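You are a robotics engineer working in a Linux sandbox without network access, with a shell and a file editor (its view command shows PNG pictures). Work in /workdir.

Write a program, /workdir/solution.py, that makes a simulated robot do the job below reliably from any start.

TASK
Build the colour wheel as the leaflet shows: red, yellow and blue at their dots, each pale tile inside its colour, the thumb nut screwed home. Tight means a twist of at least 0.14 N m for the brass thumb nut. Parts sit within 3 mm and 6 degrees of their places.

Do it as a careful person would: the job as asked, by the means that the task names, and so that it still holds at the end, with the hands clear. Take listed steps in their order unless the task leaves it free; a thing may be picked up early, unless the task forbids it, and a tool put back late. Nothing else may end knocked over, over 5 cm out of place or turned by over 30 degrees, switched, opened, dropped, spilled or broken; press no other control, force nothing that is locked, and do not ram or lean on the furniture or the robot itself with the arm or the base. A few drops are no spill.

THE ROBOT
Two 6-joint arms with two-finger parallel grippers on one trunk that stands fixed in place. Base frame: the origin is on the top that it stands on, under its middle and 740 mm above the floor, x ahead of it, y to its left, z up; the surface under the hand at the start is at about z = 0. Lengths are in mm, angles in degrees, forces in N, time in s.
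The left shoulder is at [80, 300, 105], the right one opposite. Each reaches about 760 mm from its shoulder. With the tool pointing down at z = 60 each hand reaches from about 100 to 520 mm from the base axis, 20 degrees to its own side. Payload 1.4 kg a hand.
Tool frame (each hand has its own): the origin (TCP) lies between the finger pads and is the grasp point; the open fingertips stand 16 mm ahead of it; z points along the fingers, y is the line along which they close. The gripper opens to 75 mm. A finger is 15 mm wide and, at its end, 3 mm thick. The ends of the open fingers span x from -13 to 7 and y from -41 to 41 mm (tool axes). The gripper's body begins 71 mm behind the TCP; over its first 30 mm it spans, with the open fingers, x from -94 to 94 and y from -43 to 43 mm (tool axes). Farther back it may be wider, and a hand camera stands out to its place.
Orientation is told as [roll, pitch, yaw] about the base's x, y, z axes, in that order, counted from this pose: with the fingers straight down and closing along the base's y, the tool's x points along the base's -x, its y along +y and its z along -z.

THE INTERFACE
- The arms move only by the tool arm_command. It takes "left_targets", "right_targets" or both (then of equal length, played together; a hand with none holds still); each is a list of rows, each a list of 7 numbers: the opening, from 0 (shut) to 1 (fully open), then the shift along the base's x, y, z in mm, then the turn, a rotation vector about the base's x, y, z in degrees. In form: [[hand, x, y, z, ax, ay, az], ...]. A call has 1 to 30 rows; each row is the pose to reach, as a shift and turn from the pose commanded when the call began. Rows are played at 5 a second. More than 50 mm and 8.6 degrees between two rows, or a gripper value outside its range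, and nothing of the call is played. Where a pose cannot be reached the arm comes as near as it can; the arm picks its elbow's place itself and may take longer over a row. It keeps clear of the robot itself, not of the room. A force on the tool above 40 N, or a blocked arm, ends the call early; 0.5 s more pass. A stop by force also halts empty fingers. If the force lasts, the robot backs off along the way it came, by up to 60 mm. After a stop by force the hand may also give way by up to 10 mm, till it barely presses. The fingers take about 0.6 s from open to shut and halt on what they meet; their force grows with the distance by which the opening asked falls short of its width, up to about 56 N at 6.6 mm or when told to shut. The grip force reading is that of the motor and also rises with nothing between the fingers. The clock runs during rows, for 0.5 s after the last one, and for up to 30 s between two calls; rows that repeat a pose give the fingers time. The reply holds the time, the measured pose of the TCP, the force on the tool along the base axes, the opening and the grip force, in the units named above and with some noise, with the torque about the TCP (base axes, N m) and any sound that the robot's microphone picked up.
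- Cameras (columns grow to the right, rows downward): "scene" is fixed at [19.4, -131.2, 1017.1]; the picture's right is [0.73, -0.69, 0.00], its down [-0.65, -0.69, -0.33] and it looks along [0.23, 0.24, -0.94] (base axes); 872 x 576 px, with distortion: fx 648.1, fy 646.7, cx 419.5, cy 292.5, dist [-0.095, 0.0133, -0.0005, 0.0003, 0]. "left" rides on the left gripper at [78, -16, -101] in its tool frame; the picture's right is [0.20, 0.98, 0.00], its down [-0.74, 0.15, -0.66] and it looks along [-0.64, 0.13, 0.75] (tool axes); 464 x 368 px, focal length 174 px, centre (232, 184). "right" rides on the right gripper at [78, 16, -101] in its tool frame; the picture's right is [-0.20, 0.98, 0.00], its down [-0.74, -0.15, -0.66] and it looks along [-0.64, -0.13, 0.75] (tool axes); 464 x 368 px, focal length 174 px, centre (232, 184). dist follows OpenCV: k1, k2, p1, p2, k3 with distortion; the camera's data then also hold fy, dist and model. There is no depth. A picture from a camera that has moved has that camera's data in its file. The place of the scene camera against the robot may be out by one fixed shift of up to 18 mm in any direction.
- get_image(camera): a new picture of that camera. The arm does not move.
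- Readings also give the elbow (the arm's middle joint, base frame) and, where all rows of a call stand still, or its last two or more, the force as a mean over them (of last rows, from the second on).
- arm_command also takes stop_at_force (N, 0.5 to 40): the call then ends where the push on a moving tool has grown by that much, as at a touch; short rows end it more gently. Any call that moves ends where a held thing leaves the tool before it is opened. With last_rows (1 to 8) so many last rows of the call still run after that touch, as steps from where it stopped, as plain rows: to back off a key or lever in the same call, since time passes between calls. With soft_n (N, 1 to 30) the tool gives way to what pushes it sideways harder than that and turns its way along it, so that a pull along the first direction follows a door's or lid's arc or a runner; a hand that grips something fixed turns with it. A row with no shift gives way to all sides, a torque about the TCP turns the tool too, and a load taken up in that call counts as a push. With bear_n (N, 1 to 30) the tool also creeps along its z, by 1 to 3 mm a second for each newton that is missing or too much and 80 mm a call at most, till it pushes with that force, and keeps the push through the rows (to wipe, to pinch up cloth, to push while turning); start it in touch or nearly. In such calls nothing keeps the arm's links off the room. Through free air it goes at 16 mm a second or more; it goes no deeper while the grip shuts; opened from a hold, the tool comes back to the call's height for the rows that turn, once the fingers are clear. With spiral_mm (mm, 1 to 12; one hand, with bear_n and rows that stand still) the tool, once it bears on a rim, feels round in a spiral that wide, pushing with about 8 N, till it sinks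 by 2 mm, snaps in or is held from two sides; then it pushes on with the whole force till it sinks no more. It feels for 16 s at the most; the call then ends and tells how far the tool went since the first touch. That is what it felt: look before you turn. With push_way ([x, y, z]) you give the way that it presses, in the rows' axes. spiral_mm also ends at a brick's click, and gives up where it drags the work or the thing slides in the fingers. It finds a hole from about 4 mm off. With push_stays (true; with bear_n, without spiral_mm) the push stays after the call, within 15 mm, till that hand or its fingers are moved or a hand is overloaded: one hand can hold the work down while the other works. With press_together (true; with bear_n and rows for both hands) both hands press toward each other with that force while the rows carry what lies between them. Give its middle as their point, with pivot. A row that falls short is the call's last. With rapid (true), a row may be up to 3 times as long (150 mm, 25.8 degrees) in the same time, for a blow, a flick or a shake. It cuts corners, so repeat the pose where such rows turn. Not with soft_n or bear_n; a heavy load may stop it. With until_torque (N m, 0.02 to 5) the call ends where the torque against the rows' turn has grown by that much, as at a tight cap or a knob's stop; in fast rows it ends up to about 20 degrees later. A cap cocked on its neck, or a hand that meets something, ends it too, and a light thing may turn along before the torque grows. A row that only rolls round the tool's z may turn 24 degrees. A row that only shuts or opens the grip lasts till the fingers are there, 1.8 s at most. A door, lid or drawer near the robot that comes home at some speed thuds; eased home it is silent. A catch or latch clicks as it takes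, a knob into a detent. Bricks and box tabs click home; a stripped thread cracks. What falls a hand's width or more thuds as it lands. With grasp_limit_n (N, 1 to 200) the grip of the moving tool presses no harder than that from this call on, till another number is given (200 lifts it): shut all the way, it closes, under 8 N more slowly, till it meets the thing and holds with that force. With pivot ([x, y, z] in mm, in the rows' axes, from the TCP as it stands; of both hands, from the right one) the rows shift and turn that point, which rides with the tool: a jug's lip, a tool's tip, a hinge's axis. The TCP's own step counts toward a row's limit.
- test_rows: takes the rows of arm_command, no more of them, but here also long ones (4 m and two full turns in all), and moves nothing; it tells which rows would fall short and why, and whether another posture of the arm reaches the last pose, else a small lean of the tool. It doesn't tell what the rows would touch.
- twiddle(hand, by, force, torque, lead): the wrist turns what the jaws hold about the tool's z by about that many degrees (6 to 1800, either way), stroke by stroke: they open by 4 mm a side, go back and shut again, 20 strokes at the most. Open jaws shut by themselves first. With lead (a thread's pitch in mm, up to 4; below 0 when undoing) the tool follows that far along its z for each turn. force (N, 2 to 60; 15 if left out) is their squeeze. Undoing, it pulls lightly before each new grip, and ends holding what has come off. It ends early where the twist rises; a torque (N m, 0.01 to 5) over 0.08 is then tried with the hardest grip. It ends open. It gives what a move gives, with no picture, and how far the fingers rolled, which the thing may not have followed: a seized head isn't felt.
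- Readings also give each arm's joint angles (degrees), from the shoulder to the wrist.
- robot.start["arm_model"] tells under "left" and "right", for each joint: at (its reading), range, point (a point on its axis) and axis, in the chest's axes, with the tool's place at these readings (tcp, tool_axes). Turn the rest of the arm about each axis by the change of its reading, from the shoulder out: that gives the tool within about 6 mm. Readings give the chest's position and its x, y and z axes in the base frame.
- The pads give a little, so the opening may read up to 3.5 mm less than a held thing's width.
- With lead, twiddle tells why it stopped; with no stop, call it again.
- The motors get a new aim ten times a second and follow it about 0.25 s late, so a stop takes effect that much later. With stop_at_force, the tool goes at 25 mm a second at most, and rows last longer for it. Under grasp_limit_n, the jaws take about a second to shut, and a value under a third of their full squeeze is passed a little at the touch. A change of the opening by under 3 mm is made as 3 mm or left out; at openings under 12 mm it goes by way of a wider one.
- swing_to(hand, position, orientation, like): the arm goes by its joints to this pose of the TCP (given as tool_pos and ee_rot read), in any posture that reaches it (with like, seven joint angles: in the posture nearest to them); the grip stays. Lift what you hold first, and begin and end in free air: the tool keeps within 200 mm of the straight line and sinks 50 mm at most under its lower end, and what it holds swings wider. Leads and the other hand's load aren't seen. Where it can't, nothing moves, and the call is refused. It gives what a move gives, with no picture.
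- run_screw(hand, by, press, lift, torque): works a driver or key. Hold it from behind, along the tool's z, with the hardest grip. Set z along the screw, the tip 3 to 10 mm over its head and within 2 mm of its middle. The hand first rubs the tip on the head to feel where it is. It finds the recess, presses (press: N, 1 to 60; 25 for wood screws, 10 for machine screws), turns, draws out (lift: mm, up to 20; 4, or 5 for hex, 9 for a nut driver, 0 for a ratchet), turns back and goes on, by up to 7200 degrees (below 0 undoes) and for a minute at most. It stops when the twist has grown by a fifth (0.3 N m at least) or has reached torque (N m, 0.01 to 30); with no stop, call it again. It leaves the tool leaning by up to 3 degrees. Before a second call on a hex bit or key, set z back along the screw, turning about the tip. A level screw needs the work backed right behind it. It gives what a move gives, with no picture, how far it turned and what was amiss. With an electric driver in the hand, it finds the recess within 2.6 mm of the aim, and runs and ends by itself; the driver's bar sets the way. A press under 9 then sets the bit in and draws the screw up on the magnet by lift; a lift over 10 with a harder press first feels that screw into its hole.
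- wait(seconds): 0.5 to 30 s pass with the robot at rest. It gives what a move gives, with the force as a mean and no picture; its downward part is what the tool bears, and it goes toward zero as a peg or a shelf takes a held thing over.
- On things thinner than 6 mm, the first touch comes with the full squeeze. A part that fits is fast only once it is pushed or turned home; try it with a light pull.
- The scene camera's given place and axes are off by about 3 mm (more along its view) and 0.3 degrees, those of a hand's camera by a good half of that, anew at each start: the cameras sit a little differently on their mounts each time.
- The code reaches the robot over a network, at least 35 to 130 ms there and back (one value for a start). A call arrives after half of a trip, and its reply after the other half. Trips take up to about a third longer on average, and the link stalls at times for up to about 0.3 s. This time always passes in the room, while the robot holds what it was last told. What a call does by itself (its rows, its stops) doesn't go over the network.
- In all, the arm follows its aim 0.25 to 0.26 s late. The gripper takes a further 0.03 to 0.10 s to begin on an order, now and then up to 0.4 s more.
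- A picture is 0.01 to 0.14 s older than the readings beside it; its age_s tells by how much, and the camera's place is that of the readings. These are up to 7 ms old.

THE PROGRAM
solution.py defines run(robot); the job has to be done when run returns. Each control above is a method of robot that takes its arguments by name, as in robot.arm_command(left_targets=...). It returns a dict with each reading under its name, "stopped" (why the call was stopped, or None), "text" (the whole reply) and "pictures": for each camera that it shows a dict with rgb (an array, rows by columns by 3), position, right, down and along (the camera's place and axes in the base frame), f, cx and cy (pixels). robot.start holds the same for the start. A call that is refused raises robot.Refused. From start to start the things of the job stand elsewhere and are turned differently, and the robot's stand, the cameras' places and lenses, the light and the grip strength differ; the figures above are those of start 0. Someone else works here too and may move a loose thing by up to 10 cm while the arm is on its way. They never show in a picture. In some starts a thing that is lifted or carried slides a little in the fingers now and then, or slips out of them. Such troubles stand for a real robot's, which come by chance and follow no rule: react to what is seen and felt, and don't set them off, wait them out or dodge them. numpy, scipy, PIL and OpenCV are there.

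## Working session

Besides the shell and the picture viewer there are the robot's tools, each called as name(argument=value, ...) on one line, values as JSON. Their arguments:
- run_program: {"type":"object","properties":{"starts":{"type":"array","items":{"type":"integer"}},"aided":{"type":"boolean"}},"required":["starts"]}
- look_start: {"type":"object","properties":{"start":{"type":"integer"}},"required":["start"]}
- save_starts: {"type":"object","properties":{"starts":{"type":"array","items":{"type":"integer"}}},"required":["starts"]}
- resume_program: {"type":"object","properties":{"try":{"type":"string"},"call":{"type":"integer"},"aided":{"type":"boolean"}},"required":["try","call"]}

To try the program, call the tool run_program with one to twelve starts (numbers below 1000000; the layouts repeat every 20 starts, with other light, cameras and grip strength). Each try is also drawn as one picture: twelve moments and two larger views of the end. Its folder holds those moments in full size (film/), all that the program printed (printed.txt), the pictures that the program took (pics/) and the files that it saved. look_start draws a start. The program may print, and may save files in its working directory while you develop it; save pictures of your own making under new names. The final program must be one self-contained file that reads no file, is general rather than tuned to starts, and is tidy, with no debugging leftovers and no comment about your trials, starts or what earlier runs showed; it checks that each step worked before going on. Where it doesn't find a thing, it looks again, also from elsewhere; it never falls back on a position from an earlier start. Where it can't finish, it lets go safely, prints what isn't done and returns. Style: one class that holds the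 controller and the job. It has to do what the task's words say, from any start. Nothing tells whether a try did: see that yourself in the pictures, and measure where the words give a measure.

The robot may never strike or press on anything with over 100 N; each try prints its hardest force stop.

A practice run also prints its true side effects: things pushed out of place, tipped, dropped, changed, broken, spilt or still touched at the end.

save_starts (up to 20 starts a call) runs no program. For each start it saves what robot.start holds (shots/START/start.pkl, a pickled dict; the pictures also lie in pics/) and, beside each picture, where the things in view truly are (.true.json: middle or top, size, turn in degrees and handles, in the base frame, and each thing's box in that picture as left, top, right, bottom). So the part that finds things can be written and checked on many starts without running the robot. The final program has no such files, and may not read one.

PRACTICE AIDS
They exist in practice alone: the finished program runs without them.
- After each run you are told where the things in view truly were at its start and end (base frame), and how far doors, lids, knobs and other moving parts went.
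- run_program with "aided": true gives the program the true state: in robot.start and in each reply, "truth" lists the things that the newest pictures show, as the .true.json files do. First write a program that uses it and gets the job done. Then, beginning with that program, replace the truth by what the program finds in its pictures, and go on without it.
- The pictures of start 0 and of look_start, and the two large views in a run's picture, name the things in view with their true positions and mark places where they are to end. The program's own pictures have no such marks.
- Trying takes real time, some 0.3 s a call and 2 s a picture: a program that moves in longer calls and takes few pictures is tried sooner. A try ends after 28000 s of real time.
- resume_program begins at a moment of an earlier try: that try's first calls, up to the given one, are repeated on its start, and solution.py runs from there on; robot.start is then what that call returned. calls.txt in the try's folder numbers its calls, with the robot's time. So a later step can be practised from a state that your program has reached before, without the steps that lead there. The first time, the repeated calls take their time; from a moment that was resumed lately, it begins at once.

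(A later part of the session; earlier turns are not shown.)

View /workdir/start0/pics/000_scene.png

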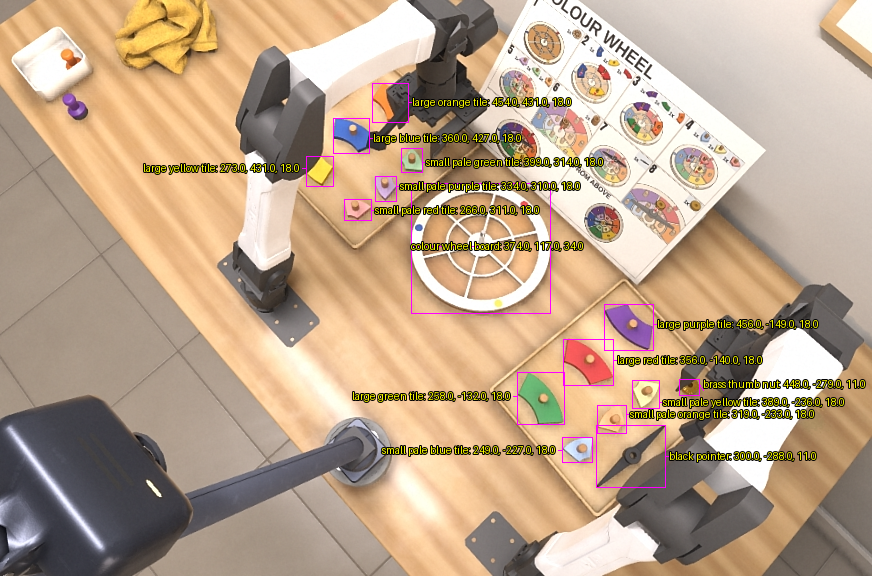

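run_program(starts=[60,64,67,68,72,77,61,62,63,65,66,69], aided=false)

```text
start 60: the program ran to its end; ended at 1322 s after 569 calls; force stops 0; side effects: none; picture: runs/015_start60/film.png
truly, at the start (base frame, mm): colour wheel board middle [374.0, 117.0, 34.0], turned -89.0 degrees; large red tile middle [356.0, -140.0, 18.0], turned -86.0 degrees; large orange tile middle [454.0, 431.0, 18.0], turned -102.0 degrees; large yellow tile middle [273.0, 431.0, 18.0], turned 80.0 degrees; large green tile middle [258.0, -132.0, 18.0], turned -100.0 degrees; large blue tile middle [360.0, 427.0, 18.0], turned -76.0 degrees; large purple tile middle [456.0, -149.0, 18.0], turned 92.0 degrees; small pale red tile middle [266.0, 311.0, 18.0], turned -60.0 degrees; small pale orange tile middle [319.0, -233.0, 18.0], turned 1.0 degrees; small pale yellow tile middle [389.0, -236.0, 18.0], turned -174.0 degrees; small pale green tile middle [399.0, 314.0, 18.0], turned -110.0 degrees; small pale blue tile middle [249.0, -227.0, 18.0], turned -24.0 degrees; small pale purple tile middle [334.0, 310.0, 18.0], turned 70.0 degrees; wooden spacer middle [468.0, 310.0, 16.0], turned -90.0 degrees; black pointer middle [300.0, -288.0, 11.0], turned -94.0 degrees; brass thumb nut middle [448.0, -279.0, 11.0], turned 86.0 degrees
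truly, at the end (base frame, mm): colour wheel board middle [374.0, 117.0, 34.0], turned -89.0 degrees; large red tile middle [448.0, 118.0, 25.0], turned -89.0 degrees; large orange tile middle [412.0, 53.0, 25.0], turned -149.0 degrees; large yellow tile middle [338.0, 51.0, 25.0], turned 151.0 degrees; large green tile middle [300.0, 116.0, 25.0], turned 91.0 degrees; large blue tile middle [336.0, 181.0, 25.0], turned 31.0 degrees; large purple tile middle [410.0, 182.0, 25.0], turned -29.0 degrees; small pale red tile middle [411.0, 117.0, 25.0], turned -90.0 degrees; small pale orange tile middle [393.0, 85.0, 25.0], turned -149.0 degrees; small pale yellow tile middle [356.0, 84.0, 25.0], turned 149.0 degrees; small pale green tile middle [337.0, 116.0, 25.0], turned 91.0 degrees; small pale blue tile middle [355.0, 149.0, 25.0], turned 30.0 degrees; small pale purple tile middle [392.0, 149.0, 25.0], turned -29.0 degrees; wooden spacer middle [374.0, 117.0, 31.0], turned 31.0 degrees; black pointer middle [374.0, 116.0, 50.0], turned 31.0 degrees; brass thumb nut middle [374.0, 117.0, 65.0], turned 177.0 degrees
The colour wheel is built and its nut is tight.
time 1321.8 placed 15

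start 64: the program ran to its end; ended at 1295 s after 577 calls; force stops 0; side effects: none; picture: runs/015_start64/film.png
truly, at the start (base frame, mm): colour wheel board middle [349.0, 107.0, 34.0], turned -97.0 degrees; large red tile middle [350.0, -142.0, 18.0], turned -84.0 degrees; large orange tile middle [454.0, 431.0, 18.0], turned -102.0 degrees; large yellow tile middle [273.0, 431.0, 18.0], turned 80.0 degrees; large green tile middle [252.0, -138.0, 18.0], turned -98.0 degrees; large blue tile middle [360.0, 409.0, 18.0], turned 117.0 degrees; large purple tile middle [451.0, -147.0, 18.0], turned 94.0 degrees; small pale red tile middle [266.0, 311.0, 18.0], turned -60.0 degrees; small pale orange tile middle [317.0, -236.0, 18.0], turned 3.0 degrees; small pale yellow tile middle [387.0, -236.0, 18.0], turned -172.0 degrees; small pale green tile middle [399.0, 314.0, 18.0], turned -110.0 degrees; small pale blue tile middle [247.0, -233.0, 18.0], turned -22.0 degrees; small pale purple tile middle [334.0, 310.0, 18.0], turned 70.0 degrees; wooden spacer middle [468.0, 310.0, 16.0], turned -90.0 degrees; black pointer middle [300.0, -292.0, 11.0], turned -92.0 degrees; brass thumb nut middle [448.0, -277.0, 11.0], turned 88.0 degrees
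truly, at the end (base frame, mm): colour wheel board middle [349.0, 107.0, 34.0], turned -97.0 degrees; large red tile middle [422.0, 98.0, 25.0], turned -97.0 degrees; large orange tile middle [377.0, 39.0, 25.0], turned -157.0 degrees; large yellow tile middle [303.0, 47.0, 25.0], turned 143.0 degrees; large green tile middle [274.0, 116.0, 25.0], turned 83.0 degrees; large blue tile middle [319.0, 176.0, 25.0], turned 23.0 degrees; large purple tile middle [393.0, 167.0, 25.0], turned -37.0 degrees; small pale red tile middle [385.0, 103.0, 25.0], turned -96.0 degrees; small pale orange tile middle [364.0, 73.0, 25.0], turned -156.0 degrees; small pale yellow tile middle [326.0, 77.0, 25.0], turned 143.0 degrees; small pale green tile middle [311.0, 111.0, 25.0], turned 83.0 degrees; small pale blue tile middle [334.0, 141.0, 25.0], turned 22.0 degrees; small pale purple tile middle [370.0, 137.0, 25.0], turned -37.0 degrees; wooden spacer middle [348.0, 107.0, 31.0], turned -128.0 degrees; black pointer middle [348.0, 107.0, 50.0], turned -157.0 degrees; brass thumb nut middle [349.0, 107.0, 65.0], turned 2.0 degrees
The colour wheel is built and its nut is tight.
time 1294.7 placed 15

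start 67: the program ran to its end; ended at 1370 s after 649 calls; force stops 0; side effects: none; picture: runs/015_start67/film.png
truly, at the start (base frame, mm): colour wheel board middle [331.0, -102.0, 34.0], turned -97.0 degrees; large red tile middle [353.0, -332.0, 18.0], turned -84.0 degrees; large orange tile middle [446.0, 226.0, 18.0], turned -104.0 degrees; large yellow tile middle [266.0, 234.0, 18.0], turned 78.0 degrees; large green tile middle [255.0, -328.0, 18.0], turned -98.0 degrees; large blue tile middle [354.0, 214.0, 18.0], turned -129.0 degrees; large purple tile middle [454.0, -337.0, 18.0], turned 94.0 degrees; small pale red tile middle [254.0, 114.0, 18.0], turned -62.0 degrees; small pale orange tile middle [320.0, -426.0, 18.0], turned 3.0 degrees; small pale yellow tile middle [390.0, -426.0, 18.0], turned -172.0 degrees; small pale green tile middle [387.0, 112.0, 18.0], turned -112.0 degrees; small pale blue tile middle [250.0, -423.0, 18.0], turned -22.0 degrees; small pale purple tile middle [321.0, 110.0, 18.0], turned 68.0 degrees; wooden spacer middle [455.0, 105.0, 16.0], turned -92.0 degrees; black pointer middle [303.0, -482.0, 11.0], turned -92.0 degrees; brass thumb nut middle [450.0, -467.0, 11.0], turned 88.0 degrees
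truly, at the end (base frame, mm): colour wheel board middle [330.0, -103.0, 34.0], turned -97.0 degrees; large red tile middle [404.0, -113.0, 25.0], turned -97.0 degrees; large orange tile middle [359.0, -172.0, 25.0], turned -157.0 degrees; large yellow tile middle [286.0, -163.0, 25.0], turned 143.0 degrees; large green tile middle [256.0, -93.0, 25.0], turned 83.0 degrees; large blue tile middle [302.0, -34.0, 25.0], turned 23.0 degrees; large purple tile middle [375.0, -44.0, 25.0], turned -37.0 degrees; small pale red tile middle [367.0, -108.0, 25.0], turned -98.0 degrees; small pale orange tile middle [345.0, -138.0, 25.0], turned -157.0 degrees; small pale yellow tile middle [308.0, -133.0, 25.0], turned 142.0 degrees; small pale green tile middle [294.0, -98.0, 25.0], turned 83.0 degrees; small pale blue tile middle [315.0, -69.0, 25.0], turned 23.0 degrees; small pale purple tile middle [352.0, -73.0, 25.0], turned -37.0 degrees; wooden spacer middle [330.0, -103.0, 31.0], turned -7.0 degrees; black pointer middle [330.0, -103.0, 50.0], turned -157.0 degrees; brass thumb nut middle [330.0, -103.0, 65.0], turned 141.0 degrees
The colour wheel is built and its nut is tight.
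time 1369.8 placed 15

start 68: the program ran to its end; ended at 1110 s after 490 calls; force stops 0; side effects: none; picture: runs/015_start68/film.png
truly, at the start (base frame, mm): colour wheel board middle [323.0, 88.0, 34.0], turned -90.0 degrees; large red tile middle [365.0, -120.0, 18.0], turned -82.0 degrees; large orange tile middle [444.0, 401.0, 18.0], turned -105.0 degrees; large yellow tile middle [264.0, 412.0, 18.0], turned 77.0 degrees; large blue tile middle [350.0, 403.0, 18.0], turned -79.0 degrees; large purple tile middle [465.0, -122.0, 18.0], turned 96.0 degrees; small pale red tile middle [251.0, 292.0, 18.0], turned -63.0 degrees; small pale orange tile middle [335.0, -215.0, 18.0], turned 5.0 degrees; small pale yellow tile middle [405.0, -213.0, 18.0], turned -170.0 degrees; small pale green tile middle [383.0, 288.0, 18.0], turned -113.0 degrees; small pale blue tile middle [265.0, -215.0, 18.0], turned -20.0 degrees; small pale purple tile middle [318.0, 287.0, 18.0], turned 67.0 degrees; wooden spacer middle [452.0, 280.0, 16.0], turned -93.0 degrees; black pointer middle [320.0, -272.0, 11.0], turned -90.0 degrees; brass thumb nut middle [467.0, -252.0, 11.0], turned 90.0 degrees; tile tray middle [353.0, 355.0, 7.0], turned -93.0 degrees
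truly, at the end (base frame, mm): colour wheel board middle [324.0, 87.0, 34.0], turned -90.0 degrees; large red tile middle [399.0, 88.0, 25.0], turned -90.0 degrees; large orange tile middle [362.0, 23.0, 25.0], turned -150.0 degrees; large yellow tile middle [287.0, 22.0, 25.0], turned 150.0 degrees; large green tile middle [249.0, 86.0, 25.0], turned 91.0 degrees; large blue tile middle [287.0, 151.0, 25.0], turned 30.0 degrees; large purple tile middle [362.0, 152.0, 25.0], turned -30.0 degrees; small pale red tile middle [361.0, 88.0, 25.0], turned -90.0 degrees; small pale orange tile middle [343.0, 55.0, 25.0], turned -150.0 degrees; small pale yellow tile middle [306.0, 55.0, 25.0], turned 150.0 degrees; small pale green tile middle [287.0, 87.0, 25.0], turned 90.0 degrees; small pale blue tile middle [306.0, 118.0, 25.0], turned 30.0 degrees; small pale purple tile middle [343.0, 119.0, 25.0], turned -31.0 degrees; wooden spacer middle [324.0, 87.0, 31.0], turned 58.0 degrees; black pointer middle [324.0, 86.0, 50.0], turned -150.0 degrees; brass thumb nut middle [324.0, 87.0, 65.0], turned -59.0 degrees
The colour wheel is built and its nut is tight.
time 1109.7 placed 15

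start 72: the program ran to its end; ended at 1216 s after 529 calls; force stops 0; side effects: none; picture: runs/015_start72/film.png
truly, at the start (base frame, mm): colour wheel board middle [362.0, 59.0, 34.0], turned -84.0 degrees; large red tile middle [375.0, -194.0, 18.0], turned -5.0 degrees; large orange tile middle [447.0, 378.0, 18.0], turned -102.0 degrees; large yellow tile middle [267.0, 379.0, 18.0], turned 80.0 degrees; large green tile middle [265.0, -160.0, 18.0], turned -96.0 degrees; large blue tile middle [357.0, 387.0, 18.0], turned -118.0 degrees; large purple tile middle [464.0, -163.0, 18.0], turned 96.0 degrees; small pale red tile middle [260.0, 259.0, 18.0], turned -60.0 degrees; small pale orange tile middle [333.0, -256.0, 18.0], turned 5.0 degrees; small pale yellow tile middle [403.0, -254.0, 18.0], turned -170.0 degrees; small pale green tile middle [393.0, 262.0, 18.0], turned -110.0 degrees; small pale blue tile middle [263.0, -255.0, 18.0], turned -20.0 degrees; small pale purple tile middle [328.0, 257.0, 18.0], turned 70.0 degrees; wooden spacer middle [462.0, 257.0, 16.0], turned -90.0 degrees; black pointer middle [318.0, -313.0, 11.0], turned -90.0 degrees; brass thumb nut middle [465.0, -293.0, 11.0], turned 90.0 degrees
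truly, at the end (base frame, mm): colour wheel board middle [363.0, 60.0, 34.0], turned -84.0 degrees; large red tile middle [437.0, 68.0, 25.0], turned -84.0 degrees; large orange tile middle [407.0, 0.0, 25.0], turned -144.0 degrees; large yellow tile middle [333.0, -9.0, 25.0], turned 156.0 degrees; large green tile middle [289.0, 51.0, 25.0], turned 96.0 degrees; large blue tile middle [319.0, 120.0, 25.0], turned 36.0 degrees; large purple tile middle [393.0, 128.0, 25.0], turned -24.0 degrees; small pale red tile middle [400.0, 64.0, 25.0], turned -84.0 degrees; small pale orange tile middle [385.0, 30.0, 25.0], turned -144.0 degrees; small pale yellow tile middle [348.0, 26.0, 25.0], turned 155.0 degrees; small pale green tile middle [326.0, 56.0, 25.0], turned 96.0 degrees; small pale blue tile middle [341.0, 89.0, 25.0], turned 36.0 degrees; small pale purple tile middle [378.0, 93.0, 25.0], turned -24.0 degrees; wooden spacer middle [363.0, 60.0, 31.0], turned -114.0 degrees; black pointer middle [363.0, 59.0, 50.0], turned 36.0 degrees; brass thumb nut middle [363.0, 60.0, 65.0], turned -174.0 degrees
The colour wheel is built and its nut is tight.
time 1215.8 placed 15

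start 77: the program ran to its end; ended at 1015 s after 451 calls; force stops 0; side effects: none; picture: runs/015_start77/film.png
truly, at the start (base frame, mm): colour wheel board middle [250.0, 53.0, 34.0], turned -89.0 degrees; large red tile middle [293.0, -176.0, 18.0], turned -87.0 degrees; large orange tile middle [383.0, 366.0, 18.0], turned -101.0 degrees; large yellow tile middle [203.0, 364.0, 18.0], turned 81.0 degrees; large green tile middle [196.0, -166.0, 18.0], turned -101.0 degrees; large blue tile middle [289.0, 361.0, 18.0], turned -75.0 degrees; large purple tile middle [393.0, -186.0, 18.0], turned 91.0 degrees; small pale red tile middle [198.0, 243.0, 18.0], turned -59.0 degrees; small pale orange tile middle [255.0, -267.0, 18.0], turned 0.0 degrees; small pale yellow tile middle [325.0, -272.0, 18.0], turned -175.0 degrees; small pale green tile middle [330.0, 249.0, 18.0], turned -109.0 degrees; small pale blue tile middle [185.0, -261.0, 18.0], turned -25.0 degrees; small pale purple tile middle [265.0, 243.0, 18.0], turned 71.0 degrees; wooden spacer middle [399.0, 245.0, 16.0], turned -89.0 degrees; black pointer middle [235.0, -323.0, 11.0], turned -95.0 degrees; brass thumb nut middle [383.0, -316.0, 11.0], turned 85.0 degrees
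truly, at the end (base frame, mm): colour wheel board middle [250.0, 53.0, 34.0], turned -89.0 degrees; large red tile middle [324.0, 53.0, 25.0], turned -89.0 degrees; large orange tile middle [287.0, -11.0, 25.0], turned -149.0 degrees; large yellow tile middle [213.0, -13.0, 25.0], turned 151.0 degrees; large green tile middle [175.0, 51.0, 25.0], turned 90.0 degrees; large blue tile middle [212.0, 117.0, 25.0], turned 31.0 degrees; large purple tile middle [287.0, 118.0, 25.0], turned -29.0 degrees; small pale red tile middle [287.0, 54.0, 25.0], turned -90.0 degrees; small pale orange tile middle [269.0, 21.0, 25.0], turned -150.0 degrees; small pale yellow tile middle [231.0, 20.0, 25.0], turned 151.0 degrees; small pale green tile middle [213.0, 52.0, 25.0], turned 91.0 degrees; small pale blue tile middle [231.0, 84.0, 25.0], turned 31.0 degrees; small pale purple tile middle [268.0, 85.0, 25.0], turned -29.0 degrees; wooden spacer middle [249.0, 53.0, 31.0], turned -149.0 degrees; black pointer middle [249.0, 52.0, 50.0], turned 31.0 degrees; brass thumb nut middle [250.0, 53.0, 65.0], turned 175.0 degrees
The colour wheel is built and its nut is tight.
time 1015.4 placed 15

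start 61: the program ran to its end; ended at 1121 s after 525 calls; force stops 0; side effects: none; picture: runs/015_start61/film.png
truly, at the start (base frame, mm): colour wheel board middle [339.0, -5.0, 34.0], turned -91.0 degrees; large red tile middle [333.0, -225.0, 18.0], turned -77.0 degrees; large orange tile middle [442.0, 314.0, 18.0], turned -111.0 degrees; large yellow tile middle [264.0, 343.0, 18.0], turned 71.0 degrees; large green tile middle [235.0, -233.0, 18.0], turned -91.0 degrees; large blue tile middle [349.0, 325.0, 18.0], turned -85.0 degrees; large purple tile middle [433.0, -216.0, 18.0], turned 101.0 degrees; small pale red tile middle [238.0, 226.0, 18.0], turned -69.0 degrees; small pale orange tile middle [312.0, -321.0, 18.0], turned 10.0 degrees; small pale yellow tile middle [382.0, -313.0, 18.0], turned -165.0 degrees; small pale green tile middle [370.0, 208.0, 18.0], turned -119.0 degrees; small pale blue tile middle [242.0, -328.0, 18.0], turned -15.0 degrees; small pale purple tile middle [305.0, 214.0, 18.0], turned 61.0 degrees; wooden spacer middle [437.0, 192.0, 16.0], turned -99.0 degrees; black pointer middle [303.0, -380.0, 11.0], turned -85.0 degrees; brass thumb nut middle [447.0, -346.0, 11.0], turned 95.0 degrees
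truly, at the end (base frame, mm): colour wheel board middle [279.0, 17.0, 34.0], turned -90.0 degrees; large red tile middle [354.0, 17.0, 25.0], turned -90.0 degrees; large orange tile middle [316.0, -47.0, 25.0], turned -149.0 degrees; large yellow tile middle [242.0, -48.0, 25.0], turned 150.0 degrees; large green tile middle [204.0, 16.0, 25.0], turned 90.0 degrees; large blue tile middle [241.0, 81.0, 25.0], turned 31.0 degrees; large purple tile middle [316.0, 82.0, 25.0], turned -30.0 degrees; small pale red tile middle [316.0, 18.0, 25.0], turned -90.0 degrees; small pale orange tile middle [297.0, -15.0, 25.0], turned -150.0 degrees; small pale yellow tile middle [260.0, -16.0, 25.0], turned 150.0 degrees; small pale green tile middle [242.0, 17.0, 25.0], turned 90.0 degrees; small pale blue tile middle [260.0, 49.0, 25.0], turned 29.0 degrees; small pale purple tile middle [297.0, 49.0, 25.0], turned -30.0 degrees; wooden spacer middle [279.0, 17.0, 31.0], turned -129.0 degrees; black pointer middle [279.0, 17.0, 50.0], turned 30.0 degrees; brass thumb nut middle [279.0, 17.0, 65.0], turned -24.0 degrees
The colour wheel is built and its nut is tight.
time 1121.0 placed 15

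start 62: the program ran to its end; ended at 1108 s after 495 calls; force stops 0; side effects: none; picture: runs/015_start62/film.png
truly, at the start (base frame, mm): colour wheel board middle [253.0, 106.0, 34.0], turned -94.0 degrees; large red tile middle [292.0, -143.0, 18.0], turned -75.0 degrees; large orange tile middle [381.0, 427.0, 18.0], turned -102.0 degrees; large yellow tile middle [201.0, 426.0, 18.0], turned 80.0 degrees; large green tile middle [195.0, -154.0, 18.0], turned -89.0 degrees; large blue tile middle [287.0, 422.0, 18.0], turned -76.0 degrees; large purple tile middle [393.0, -132.0, 18.0], turned 103.0 degrees; small pale red tile middle [194.0, 306.0, 18.0], turned -60.0 degrees; small pale orange tile middle [275.0, -241.0, 18.0], turned 12.0 degrees; small pale yellow tile middle [344.0, -230.0, 18.0], turned -163.0 degrees; small pale green tile middle [327.0, 310.0, 18.0], turned -110.0 degrees; small pale blue tile middle [205.0, -249.0, 18.0], turned -13.0 degrees; small pale purple tile middle [262.0, 305.0, 18.0], turned 70.0 degrees; wooden spacer middle [396.0, 306.0, 16.0], turned -90.0 degrees; black pointer middle [267.0, -299.0, 11.0], turned -83.0 degrees; brass thumb nut middle [410.0, -261.0, 11.0], turned 97.0 degrees
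truly, at the end (base frame, mm): colour wheel board middle [253.0, 108.0, 34.0], turned -94.0 degrees; large red tile middle [327.0, 102.0, 25.0], turned -94.0 degrees; large orange tile middle [285.0, 41.0, 25.0], turned -154.0 degrees; large yellow tile middle [211.0, 45.0, 25.0], turned 146.0 degrees; large green tile middle [179.0, 113.0, 25.0], turned 86.0 degrees; large blue tile middle [221.0, 175.0, 25.0], turned 26.0 degrees; large purple tile middle [295.0, 170.0, 25.0], turned -34.0 degrees; small pale red tile middle [290.0, 105.0, 25.0], turned -94.0 degrees; small pale orange tile middle [269.0, 75.0, 25.0], turned -154.0 degrees; small pale yellow tile middle [232.0, 77.0, 25.0], turned 145.0 degrees; small pale green tile middle [216.0, 110.0, 25.0], turned 86.0 degrees; small pale blue tile middle [237.0, 141.0, 25.0], turned 25.0 degrees; small pale purple tile middle [274.0, 138.0, 25.0], turned -34.0 degrees; wooden spacer middle [253.0, 108.0, 31.0], turned 57.0 degrees; black pointer middle [253.0, 107.0, 50.0], turned 26.0 degrees; brass thumb nut middle [253.0, 108.0, 65.0], turned 123.0 degrees
The colour wheel is built and its nut is tight.
time 1108.3 placed 15

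start 63: the program ran to its end; ended at 1240 s after 592 calls; force stops 0; side effects: none; picture: runs/015_start63/film.png
truly, at the start (base frame, mm): colour wheel board middle [335.0, -5.0, 34.0], turned -88.0 degrees; large red tile middle [329.0, -221.0, 18.0], turned -78.0 degrees; large orange tile middle [444.0, 326.0, 18.0], turned -103.0 degrees; large yellow tile middle [263.0, 330.0, 18.0], turned 79.0 degrees; large green tile middle [231.0, -226.0, 18.0], turned -92.0 degrees; large blue tile middle [350.0, 324.0, 18.0], turned -77.0 degrees; large purple tile middle [429.0, -215.0, 18.0], turned 100.0 degrees; small pale red tile middle [254.0, 210.0, 18.0], turned -61.0 degrees; small pale orange tile middle [305.0, -317.0, 18.0], turned 9.0 degrees; small pale yellow tile middle [375.0, -311.0, 18.0], turned -166.0 degrees; small pale green tile middle [387.0, 211.0, 18.0], turned -111.0 degrees; small pale blue tile middle [235.0, -322.0, 18.0], turned -16.0 degrees; small pale purple tile middle [322.0, 207.0, 18.0], turned 69.0 degrees; wooden spacer middle [456.0, 205.0, 16.0], turned -91.0 degrees; black pointer middle [294.0, -375.0, 11.0], turned -86.0 degrees; brass thumb nut middle [439.0, -345.0, 11.0], turned 94.0 degrees
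truly, at the end (base frame, mm): colour wheel board middle [334.0, -6.0, 34.0], turned -88.0 degrees; large red tile middle [409.0, -4.0, 25.0], turned -87.0 degrees; large orange tile middle [374.0, -68.0, 25.0], turned -148.0 degrees; large yellow tile middle [300.0, -72.0, 25.0], turned 152.0 degrees; large green tile middle [259.0, -9.0, 25.0], turned 92.0 degrees; large blue tile middle [295.0, 57.0, 25.0], turned 32.0 degrees; large purple tile middle [369.0, 60.0, 25.0], turned -28.0 degrees; small pale red tile middle [371.0, -4.0, 25.0], turned -88.0 degrees; small pale orange tile middle [354.0, -37.0, 25.0], turned -147.0 degrees; small pale yellow tile middle [317.0, -39.0, 25.0], turned 152.0 degrees; small pale green tile middle [297.0, -8.0, 25.0], turned 92.0 degrees; small pale blue tile middle [314.0, 25.0, 25.0], turned 32.0 degrees; small pale purple tile middle [352.0, 27.0, 25.0], turned -28.0 degrees; wooden spacer middle [334.0, -6.0, 31.0], turned -148.0 degrees; black pointer middle [334.0, -6.0, 50.0], turned -148.0 degrees; brass thumb nut middle [334.0, -6.0, 65.0], turned 158.0 degrees
The colour wheel is built and its nut is tight.
time 1239.7 placed 15

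start 65: the program ran to its end; ended at 1035 s after 456 calls; force stops 0; side effects: none; picture: runs/015_start65/film.png
truly, at the start (base frame, mm): colour wheel board middle [270.0, 17.0, 34.0], turned -91.0 degrees; large red tile middle [313.0, -234.0, 18.0], turned 78.0 degrees; large orange tile middle [404.0, 331.0, 18.0], turned -102.0 degrees; large yellow tile middle [223.0, 331.0, 18.0], turned 80.0 degrees; large green tile middle [194.0, -222.0, 18.0], turned -98.0 degrees; large blue tile middle [310.0, 327.0, 18.0], turned -76.0 degrees; large purple tile middle [392.0, -231.0, 18.0], turned 94.0 degrees; small pale red tile middle [216.0, 211.0, 18.0], turned -60.0 degrees; small pale orange tile middle [259.0, -320.0, 18.0], turned 3.0 degrees; small pale yellow tile middle [329.0, -320.0, 18.0], turned -172.0 degrees; small pale green tile middle [349.0, 214.0, 18.0], turned -110.0 degrees; small pale blue tile middle [189.0, -318.0, 18.0], turned -22.0 degrees; small pale purple tile middle [284.0, 210.0, 18.0], turned 70.0 degrees; wooden spacer middle [418.0, 210.0, 16.0], turned -90.0 degrees; black pointer middle [242.0, -376.0, 11.0], turned -92.0 degrees; brass thumb nut middle [390.0, -361.0, 11.0], turned 88.0 degrees
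truly, at the end (base frame, mm): colour wheel board middle [271.0, 16.0, 34.0], turned -90.0 degrees; large red tile middle [345.0, 15.0, 25.0], turned -90.0 degrees; large orange tile middle [308.0, -49.0, 25.0], turned -150.0 degrees; large yellow tile middle [233.0, -49.0, 25.0], turned 150.0 degrees; large green tile middle [196.0, 15.0, 25.0], turned 90.0 degrees; large blue tile middle [234.0, 80.0, 25.0], turned 30.0 degrees; large purple tile middle [309.0, 80.0, 25.0], turned -30.0 degrees; small pale red tile middle [308.0, 16.0, 25.0], turned -91.0 degrees; small pale orange tile middle [289.0, -16.0, 25.0], turned -150.0 degrees; small pale yellow tile middle [252.0, -16.0, 25.0], turned 149.0 degrees; small pale green tile middle [234.0, 16.0, 25.0], turned 90.0 degrees; small pale blue tile middle [252.0, 47.0, 25.0], turned 30.0 degrees; small pale purple tile middle [289.0, 48.0, 25.0], turned -30.0 degrees; wooden spacer middle [271.0, 16.0, 31.0], turned -121.0 degrees; black pointer middle [271.0, 15.0, 50.0], turned 29.0 degrees; brass thumb nut middle [271.0, 16.0, 65.0], turned -32.0 degrees
The colour wheel is built and its nut is tight.
time 1034.9 placed 15

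start 66: the program ran to its end; ended at 1012 s after 450 calls; force stops 0; side effects: none; picture: runs/015_start66/film.png
truly, at the start (base frame, mm): colour wheel board middle [268.0, 48.0, 34.0], turned -97.0 degrees; large red tile middle [293.0, -188.0, 18.0], turned -81.0 degrees; large orange tile middle [404.0, 381.0, 18.0], turned -102.0 degrees; large yellow tile middle [223.0, 381.0, 18.0], turned 80.0 degrees; large green tile middle [195.0, -189.0, 18.0], turned -95.0 degrees; large blue tile middle [310.0, 377.0, 18.0], turned -76.0 degrees; large purple tile middle [394.0, -186.0, 18.0], turned 97.0 degrees; small pale red tile middle [216.0, 261.0, 18.0], turned -60.0 degrees; small pale orange tile middle [266.0, -283.0, 18.0], turned 6.0 degrees; small pale yellow tile middle [336.0, -279.0, 18.0], turned -169.0 degrees; small pale green tile middle [349.0, 264.0, 18.0], turned -110.0 degrees; small pale blue tile middle [196.0, -285.0, 18.0], turned -19.0 degrees; small pale purple tile middle [284.0, 260.0, 18.0], turned 70.0 degrees; wooden spacer middle [418.0, 260.0, 16.0], turned -90.0 degrees; black pointer middle [252.0, -340.0, 11.0], turned -89.0 degrees; brass thumb nut middle [399.0, -317.0, 11.0], turned 91.0 degrees
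truly, at the end (base frame, mm): colour wheel board middle [268.0, 48.0, 34.0], turned -97.0 degrees; large red tile middle [343.0, 38.0, 25.0], turned -97.0 degrees; large orange tile middle [297.0, -20.0, 25.0], turned -158.0 degrees; large yellow tile middle [223.0, -12.0, 25.0], turned 143.0 degrees; large green tile middle [195.0, 57.0, 25.0], turned 83.0 degrees; large blue tile middle [240.0, 117.0, 25.0], turned 23.0 degrees; large purple tile middle [314.0, 108.0, 25.0], turned -37.0 degrees; small pale red tile middle [305.0, 44.0, 25.0], turned -97.0 degrees; small pale orange tile middle [283.0, 14.0, 25.0], turned -157.0 degrees; small pale yellow tile middle [246.0, 19.0, 25.0], turned 143.0 degrees; small pale green tile middle [231.0, 53.0, 25.0], turned 83.0 degrees; small pale blue tile middle [254.0, 82.0, 25.0], turned 23.0 degrees; small pale purple tile middle [291.0, 78.0, 25.0], turned -37.0 degrees; wooden spacer middle [269.0, 49.0, 31.0], turned -127.0 degrees; black pointer middle [268.0, 48.0, 50.0], turned 23.0 degrees; brass thumb nut middle [268.0, 48.0, 65.0], turned 174.0 degrees
The colour wheel is built and its nut is tight.
time 1012.0 placed 15

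start 69: the program ran to its end; ended at 1081 s after 503 calls; force stops 0; side effects: none; picture: runs/015_start69/film.png
truly, at the start (base frame, mm): colour wheel board middle [358.0, -6.0, 34.0], turned -88.0 degrees; large red tile middle [348.0, -247.0, 18.0], turned -175.0 degrees; large orange tile middle [437.0, 319.0, 18.0], turned -103.0 degrees; large yellow tile middle [257.0, 322.0, 18.0], turned 79.0 degrees; large green tile middle [245.0, -213.0, 18.0], turned -101.0 degrees; large blue tile middle [343.0, 316.0, 18.0], turned -77.0 degrees; large purple tile middle [443.0, -232.0, 18.0], turned 91.0 degrees; small pale red tile middle [248.0, 202.0, 18.0], turned -61.0 degrees; small pale orange tile middle [305.0, -314.0, 18.0], turned 0.0 degrees; small pale yellow tile middle [375.0, -318.0, 18.0], turned -175.0 degrees; small pale green tile middle [381.0, 203.0, 18.0], turned -111.0 degrees; small pale blue tile middle [235.0, -308.0, 18.0], turned -25.0 degrees; small pale purple tile middle [316.0, 199.0, 18.0], turned 69.0 degrees; wooden spacer middle [450.0, 198.0, 16.0], turned -91.0 degrees; black pointer middle [286.0, -370.0, 11.0], turned -95.0 degrees; brass thumb nut middle [434.0, -362.0, 11.0], turned 85.0 degrees
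truly, at the end (base frame, mm): colour wheel board middle [358.0, -6.0, 34.0], turned -88.0 degrees; large red tile middle [432.0, -4.0, 25.0], turned -89.0 degrees; large orange tile middle [397.0, -69.0, 25.0], turned -148.0 degrees; large yellow tile middle [323.0, -71.0, 25.0], turned 152.0 degrees; large green tile middle [284.0, -8.0, 25.0], turned 91.0 degrees; large blue tile middle [319.0, 57.0, 25.0], turned 31.0 degrees; large purple tile middle [394.0, 60.0, 25.0], turned -28.0 degrees; small pale red tile middle [395.0, -4.0, 25.0], turned -88.0 degrees; small pale orange tile middle [377.0, -37.0, 25.0], turned -149.0 degrees; small pale yellow tile middle [340.0, -38.0, 25.0], turned 152.0 degrees; small pale green tile middle [321.0, -6.0, 25.0], turned 92.0 degrees; small pale blue tile middle [339.0, 26.0, 25.0], turned 31.0 degrees; small pale purple tile middle [376.0, 27.0, 25.0], turned -28.0 degrees; wooden spacer middle [358.0, -6.0, 31.0], turned -149.0 degrees; black pointer middle [358.0, -6.0, 50.0], turned -149.0 degrees; brass thumb nut middle [358.0, -6.0, 65.0], turned -34.0 degrees
The colour wheel is built and its nut is tight.
time 1081.0 placed 15
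```

```bash
cd /workdir && cat sm.py && python3 sm.py 015 | cut -c1-220 | head -150
```

```text
"""sm.py run-prefix : summary of the logs"""
import sys,glob,re,numpy as np
for d in sorted(glob.glob(f'runs/{sys.argv[1]}*')):
    L=open(d+'/notes.txt').read().splitlines()
    nums=lambda l:[float(x) for x in re.findall(r'-?\d+\.\d+',l[l.index('['):])]
    T=[(l,nums(l)) for l in L if 'TIPPED' in l]
    print('==',d,L[-1][:40],'tips',len(T),'z',' '.join('%.1f'%n[2] for l,n in T))
    for l,n in T:
        if n[2]>2: print('  ',l[:130])
    for l in L:
        if re.search(r'SEARCH|LOST|STOPPED|relay True|TEXT|NUT tight|SLID|FAIL|Error|MOVED|PUT BACK|SEEK|DROP|SHIFT|NOT SEATED|BLOCKED|SWAP|NO APP',l): print('  ',l[:170])
    sh=lambda k:[float(l.split(k+' ')[1].split()[0]) for l in L if ' '+k+' ' in l and re.search(r'p\d+ '+k+' ',l)]
    print('   min shares: refit %.2f grip %.2f board %.2f'%tuple(min(sh(k)+[1]) for k in('refit','grip','board')),'lineups',sum('lineup' in l for l in L),'plans',sum('PLAN' in l for l in L),'board count',min([int(l.split('board ')[1].split()[1]) for l in L if re.search(r'p\d+ board ',l)]+[999]))
== runs/015_start60 1321.8 c569 p154 END real 1413.91 tips 12 z -1.1 0.1 -0.7 -0.7 -1.2 -0.5 -0.5 0.4 -0.3 -1.3 -0.3 -0.2
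     50.3 c24 p10   saw pale green tile 0.84 [412.57 340.18 3.01] -1.13 [118.12 0.19 0.82 0.00] 0.04 SWAP
    104.2 c48 p20 SEARCH large purple tile
    233.6 c101 p39 PLAN large red tile right cost 3.83 yaw 120.00 lean 0.00 relay True [200.00 0.00]
    315.2 c136 p48 PLAN large purple tile right cost 3.82 yaw 105.00 lean 0.00 relay True [200.00 0.00]
    488.5 c211 p71 PLAN pale blue tile right cost 3.90 yaw -15.00 lean 0.00 relay True [210.00 0.00]
    566.7 c245 p80 PLAN pale yellow tile right cost 3.79 yaw 15.00 lean 0.00 relay True [210.00 0.00]
    753.9 c329 p107 PLAN pale orange tile right cost 3.78 yaw -15.00 lean 0.00 relay True [210.00 0.00]
    882.9 c384 p123 PLAN pointer right cost 4.39 yaw 180.00 lean 0.00 relay True [190.00 -10.00]
    966.1 c419 p132 PLAN thumb nut right cost 3.94 yaw -90.00 lean 0.00 relay True [210.00 0.00]
   1315.4 c565 p153 NUT tight True [0.19 0.22 0.21 0.25 0.47] 0.07
   min shares: refit 0.65 grip 0.60 board 0.88 lineups 33 plans 22 board count 106
== runs/015_start61 1121.0 c525 p137 END real 1329.03 tips 12 z -0.0 0.6 -0.4 0.0 0.4 -0.4 -0.0 -0.8 -0.3 -0.7 0.4 -1.3
      7.8 c4 p2 BOARD LOST
     20.2 c10 p5 BOARD LOST
   1081.0 c499 p135 NUT tight False [0.02 -0.03 -0.03 0.00 0.07] 0.06
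   1113.6 c521 p136 NUT tight True [0.07 0.05 0.19 0.20 0.32] 0.06
   min shares: refit 0.63 grip 0.54 board 0.07 lineups 33 plans 15 board count 125
== runs/015_start62 1108.3 c495 p141 END real 1235.33 tips 12 z -0.3 0.4 -0.2 -0.0 0.4 -0.3 0.6 0.4 -0.6 -0.8 0.6 -0.5
    247.2 c115 p45 PLAN large purple tile right cost 3.75 yaw 105.00 lean 0.00 relay True [120.00 -30.00]
    253.0 c117 p46 MOVED large purple tile
    253.0 c117 p46 PLAN large purple tile right cost 3.97 yaw 75.00 lean 0.00 relay True [120.00 -30.00]
    472.1 c214 p76 PLAN pale yellow tile right cost 3.77 yaw 30.00 lean 0.00 relay True [140.00 -30.00]
   1101.8 c491 p140 NUT tight True [0.04 -0.02 0.12 0.27 0.38] 0.10
   min shares: refit 0.14 grip 0.57 board 0.68 lineups 33 plans 18 board count 131
== runs/015_start63 1239.7 c592 p150 END real 1424.70 tips 12 z -0.4 -0.1 -0.1 -0.0 0.0 -0.1 -0.5 -0.6 -0.3 -0.6 -0.3 -0.8
    683.0 c301 p104 MOVED pointer
   1169.2 c544 p147 NUT tight False [0.01 0.02 -0.01 0.00 -0.01] 0.05
   1205.7 c571 p148 NUT tight False [0.04 0.01 0.10 0.11 0.13] 0.05
   1228.5 c587 p149 NUT tight True [0.16 0.22 0.20 0.21 0.42] 0.06
   min shares: refit 0.32 grip 0.70 board 0.90 lineups 34 plans 16 board count 127
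== runs/015_start64 1294.7 c577 p156 END real 1341.79 tips 12 z -0.1 -0.5 -1.4 -0.7 0.1 -1.1 -0.1 -0.5 -0.7 -0.8 -0.0 -0.7
    176.9 c83 p32 PLAN large red tile right cost 3.69 yaw -30.00 lean 0.00 relay True [190.00 0.00]
    245.9 c115 p41 PLAN large purple tile right cost 3.72 yaw 105.00 lean 0.00 relay True [190.00 0.00]
    394.7 c183 p62 PLAN pale blue tile right cost 3.70 yaw -15.00 lean 0.00 relay True [210.00 0.00]
    474.3 c216 p71 PLAN pale yellow tile right cost 3.68 yaw 0.00 lean 0.00 relay True [210.00 0.00]
    660.1 c302 p99 PLAN pale orange tile right cost 3.67 yaw -30.00 lean 0.00 relay True [210.00 0.00]
    779.1 c353 p114 PLAN pointer right cost 3.71 yaw 180.00 lean 0.00 relay True [190.00 -20.00]
    852.9 c386 p123 PLAN thumb nut right cost 3.72 yaw -90.00 lean 0.00 relay True [210.00 0.00]
    921.4 c412 p128 STOPPED stopped in row 5 (left hand): the held thing left the tool; the commanded pose is now the measured one
    921.4 c413 p129 LOST thumb nut 0.00 [207.56 -0.96 23.55]
    924.4 c415 p129 SEARCH thumb nut
    937.8 c419 p130 PLAN thumb nut left cost 3.69 yaw -150.00 lean 0.00 relay True [210.00 0.00]
    969.6 c432 p133 STOPPED stopped in row 5 (left hand): the held thing left the tool; the commanded pose is now the measured one
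    969.6 c432 p133 LOST thumb nut 0.00 [206.31 4.17 51.11]
    972.5 c434 p133 SEARCH thumb nut
    976.7 c436 p134 PLAN thumb nut left cost 3.69 yaw 15.00 lean 0.00 relay True [210.00 0.00]
   1288.1 c573 p155 NUT tight True [0.17 0.20 0.21 0.28 0.45] 0.07
   min shares: refit 0.76 grip 0.78 board 0.91 lineups 31 plans 25 board count 120
== runs/015_start65 1034.9 c456 p132 END real 1148.07 tips 12 z -0.2 0.4 -1.6 0.1 0.1 0.5 0.0 -0.3 -0.5 -0.8 -0.2 -1.4
   1027.4 c452 p131 NUT tight True [0.11 0.20 0.22 0.18 0.44] 0.07
   min shares: refit 0.73 grip 0.66 board 0.90 lineups 38 plans 15 board count 128
== runs/015_start66 1012.0 c450 p131 END real 1166.49 tips 12 z -0.6 0.5 -0.7 -0.1 0.6 -0.1 0.0 -0.8 -0.5 -0.8 -0.3 -1.1
   1004.8 c446 p130 NUT tight True [0.07 0.21 0.17 0.09 0.40] 0.10
   min shares: refit 0.69 grip 0.72 board 0.89 lineups 31 plans 15 board count 130
== runs/015_start67 1369.8 c649 p172 END real 1523.00 tips 12 z 0.5 -0.9 -0.1 0.8 0.7 -0.1 0.3 -0.5 -0.4 0.3 0.1 -1.0
    100.8 c47 p20 PLAN large blue tile left cost 3.75 yaw 30.00 lean 0.00 relay True [170.00 -10.00]
    177.5 c84 p32 PLAN large yellow tile left cost 3.77 yaw -150.00 lean 0.00 relay True [170.00 -10.00]
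    389.8 c181 p63 PLAN large orange tile left cost 3.81 yaw -90.00 lean 0.00 relay True [170.00 -10.00]
    632.8 c300 p103 PLAN pale green tile left cost 3.83 yaw -105.00 lean 0.00 relay True [180.00 0.00]
    748.2 c353 p119 PLAN spacer left cost 3.97 yaw 75.00 lean 0.00 relay True [200.00 0.00]
    897.6 c412 p137 PUT BACK pointer
    953.4 c437 p144 PUT BACK pointer
   1335.2 c628 p170 NUT tight False [-0.02 0.00 0.03 0.00 0.06] 0.06
   1360.8 c645 p171 NUT tight True [0.15 0.20 0.23 0.20 0.42] 0.06
   min shares: refit 0.71 grip 0.67 board 0.83 lineups 52 plans 22 board count 120
== runs/015_start68 1109.7 c490 p140 END real 1242.26 tips 12 z -0.3 0.6 0.1 -0.4 -0.2 -0.4 0.2 -0.8 -0.4 -0.7 0.3 -1.5
    212.4 c97 p38 PLAN large red tile right cost 3.71 yaw 105.00 lean 0.00 relay True [170.00 -10.00]
    289.2 c130 p47 PLAN large purple tile right cost 3.75 yaw 105.00 lean 0.00 relay True [170.00 -10.00]
   1102.6 c486 p139 NUT tight True [0.14 0.18 0.21 0.24 0.44] 0.08
   min shares: refit 0.72 grip 0.69 board 0.92 lineups 33 plans 17 board count 127
== runs/015_start69 1081.0 c503 p129 END real 1249.68 tips 12 z -1.0 -0.3 -0.2 0.4 0.8 0.2 0.2 -0.5 -1.3 -0.8 -0.3 -0.1
   1046.9 c482 p127 NUT tight False [-0.04 -0.01 -0.02 0.05 0.04] 0.05
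   1073.3 c499 p128 NUT tight True [0.18 0.19 0.25 0.25 0.44] 0.05
   min shares: refit 0.76 grip 0.74 board 0.91 lineups 36 plans 15 board count 125
== runs/015_start72 1215.8 c529 p145 END real 1296.85 tips 12 z -0.7 0.3 -0.6 -0.5 -0.5 0.0 -0.9 -0.2 -0.4 -0.9 0.1 -1.1
    190.6 c88 p34 PLAN large red tile right cost 3.76 yaw -15.00 lean 0.00 relay True [200.00 0.00]
    268.6 c121 p43 PLAN large purple tile right cost 3.78 yaw 105.00 lean 0.00 relay True [200.00 0.00]
    477.0 c213 p71 PLAN pale yellow tile right cost 3.73 yaw 0.00 lean 0.00 relay True [200.00 0.00]
    762.4 c339 p111 PLAN pointer right cost 4.08 yaw 0.00 lean 0.00 relay True [160.00 -20.00]
    859.3 c380 p122 PLAN thumb nut right cost 3.84 yaw -90.00 lean 0.00 relay True [210.00 0.00]
   1208.7 c525 p144 NUT tight True [0.12 0.11 0.24 0.18 0.41] 0.06
   min shares: refit 0.57 grip 0.71 board 0.91 lineups 35 plans 20 board count 127
== runs/015_start77 1015.4 c451 p129 END real 1110.83 tips 12 z -0.1 0.2 -0.7 -0.2 0.5 0.2 -0.1 -0.1 -1.2 -0.7 -0.4 -0.5
   1008.4 c447 p128 NUT tight True [0.14 0.12 0.18 0.24 0.40] 0.09
   min shares: refit 0.70 grip 0.64 board 0.85 lineups 36 plans 15 board count 130
```

```bash
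cd /workdir && grep -n "calib\|BOARD\|rim" runs/015_start61/notes.txt | cut -c1-230 | head -30; ls runs/015_start61 runs/015_start61/film
```

```text
1:   3.2 c2 p1 calib left [0.00 -0.02 -0.02 -0.83 1.63 0.00] [-0.00 -0.04 0.04] [-3.59 -4.70 -1.54] worst 0.01 board [336.68 -5.29 19.50] -2.84
3:   7.8 c4 p2 BOARD LOST
5:   7.8 c4 p2 calib left [-0.00 0.65 0.43 -2.24 1.74 -25.81] [-16.06 -13.91 -11.66] [-12.02 -24.14 5.07] worst 4.84 board [267.23 -5.14 19.86] -27.13
7:  11.7 c6 p3 calib left [-0.00 1.38 0.40 -3.21 2.02 -27.94] [-13.55 -11.82 -10.07] [-16.99 -26.36 9.88] worst 7.03 board [269.61 -6.36 20.34] -29.31
9:  15.9 c8 p4 calib left [0.00 1.09 0.42 -2.92 2.27 -28.71] [-8.41 -10.91 -8.56] [-15.98 -27.62 8.25] worst 7.30 board [273.69 -0.33 21.22] -29.71
11:  20.2 c10 p5 BOARD LOST
13:  20.2 c10 p5 calib left [0.00 -0.03 -1.96 1.14 1.94 -8.75] [-0.01 -10.10 2.55] [-3.54 -12.30 -1.33] worst 42.71 board [270.10 5.30 17.49] -8.87
15:  23.8 c12 p6 calib left [-0.00 -0.02 -0.02 -0.73 1.83 -0.01] [0.00 -0.05 0.05] [-3.15 -5.30 -2.09] worst 0.02 board [280.68 16.64 19.50] -0.63
17:  27.8 c14 p7 calib left [0.00 -0.10 0.00 -0.54 1.78 0.70] [-2.32 1.54 1.48] [-2.28 -4.61 -2.88] worst 0.83 board [282.34 13.87 19.73] -0.28
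19:  32.0 c16 p8 calib left [0.00 0.20 -0.01 -0.91 1.81 0.23] [-2.09 1.24 1.26] [-3.90 -5.04 -1.18] worst 1.31 board [281.46 12.86 19.77] -0.81
21:  36.3 c18 p9 calib left [-0.00 0.15 0.05 -0.85 1.85 0.75] [-1.93 0.75 0.81] [-3.40 -4.77 -1.41] worst 1.41 board [281.10 13.33 19.77] -0.30
23:  40.5 c20 p10 calib left [0.00 0.21 0.10 -0.94 1.85 1.14] [-1.92 1.13 0.37] [-3.61 -4.45 -1.37] worst 1.97 board [281.97 13.90 19.47] 0.71
29:  52.3 c25 p11 rim True [-62.87 86.32 13.30]
30:  52.3 c25 p11 calib left [-0.00 0.21 -0.05 -0.77 1.85 1.33] [-1.75 -0.62 2.34] [-3.52 -4.32 0.69] worst 1.82 board [280.11 13.56 19.13] 0.64
44:  79.6 c37 p16 calib right [0.00 -0.00 -0.00 -0.21 -0.28 -0.00] [0.00 0.03 -0.03] [-0.87 -0.82 1.61] worst 0.01 board [280.45 17.16 19.50] 0.23
46:  84.8 c39 p17 calib right [-0.00 0.47 -0.01 -0.54 -0.08 -0.47] [0.58 -1.26 -1.10] [-2.43 0.10 3.24] worst 2.40 board [277.38 18.94 20.70] 0.88
48:  89.1 c41 p18 calib right [-0.00 0.85 -0.10 -0.76 -0.02 -0.77] [1.00 -1.39 -1.23] [-3.71 0.50 5.11] worst 3.01 board [276.53 20.57 19.95] 0.87
50:  93.3 c43 p19 calib right [-0.00 0.74 0.05 -0.65 -0.01 -0.03] [-0.22 -1.77 -1.36] [-2.65 -0.02 4.65] worst 4.05 board [279.08 18.83 20.46] 0.03
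52:  97.6 c45 p20 calib right [0.00 0.20 0.47 -0.47 0.01 -0.68] [0.09 -0.02 -3.36] [-0.18 0.56 0.11] worst 4.99 board [280.14 17.98 20.11] 0.67
57: 106.5 c49 p21 rim True [-59.36 -87.33 16.11]
58: 106.5 c49 p21 calib right [-0.00 0.22 0.68 -0.69 0.03 -0.46] [-0.09 0.02 -3.48] [-0.26 0.45 1.12] worst 5.06 board [278.23 18.15 19.49] 0.63
59: 111.2 c52 p22 calib right [0.00 0.00 -0.00 -0.01 0.06 -0.00] [0.00 0.01 -0.01] [-0.06 0.18 0.46] worst 0.00 board [282.46 16.06 19.50] 0.03
61: 117.3 c54 p23 calib right [-0.00 0.30 0.00 -0.16 0.11 -0.62] [0.34 -1.76 -1.52] [-0.74 0.78 1.52] worst 1.29 board [279.12 17.40 20.14] 1.00
63: 121.5 c56 p24 calib right [0.00 0.66 -0.03 -0.47 0.13 -1.64] [0.64 -1.61 -1.40] [-2.22 1.62 3.55] worst 1.48 board [278.19 19.62 19.80] 1.75
65: 125.9 c58 p25 calib right [-0.00 0.63 0.11 -0.52 0.15 -1.02] [-0.14 -1.73 -1.37] [-1.87 1.20 3.71] worst 1.99 board [279.86 19.01 20.13] 1.01
67: 130.2 c60 p26 calib right [-0.00 0.39 0.41 -0.55 0.16 -0.95] [-0.22 -0.57 -2.84] [-0.76 1.18 1.65] worst 2.35 board [279.83 18.85 19.66] 0.96
72: 139.1 c64 p27 rim True [-59.33 -87.10 16.94]
73: 139.1 c64 p27 calib right [-0.00 0.42 0.40 -0.56 0.16 -0.61] [-0.49 0.01 -3.57] [-0.88 0.93 0.91] worst 2.49 board [277.75 18.84 19.28] 0.77
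runs/015_start61:
calls.txt
film
film.png
log.pkl
notes.txt
pics
printed.txt
solution.py

runs/015_start61/film:
00_0s.png
01_47s.png
02_85s.png
03_133s.png
04_189s.png
05_262s.png
06_337s.png
07_470s.png
08_661s.png
09_829s.png
10_973s.png
11_1121s.png
```

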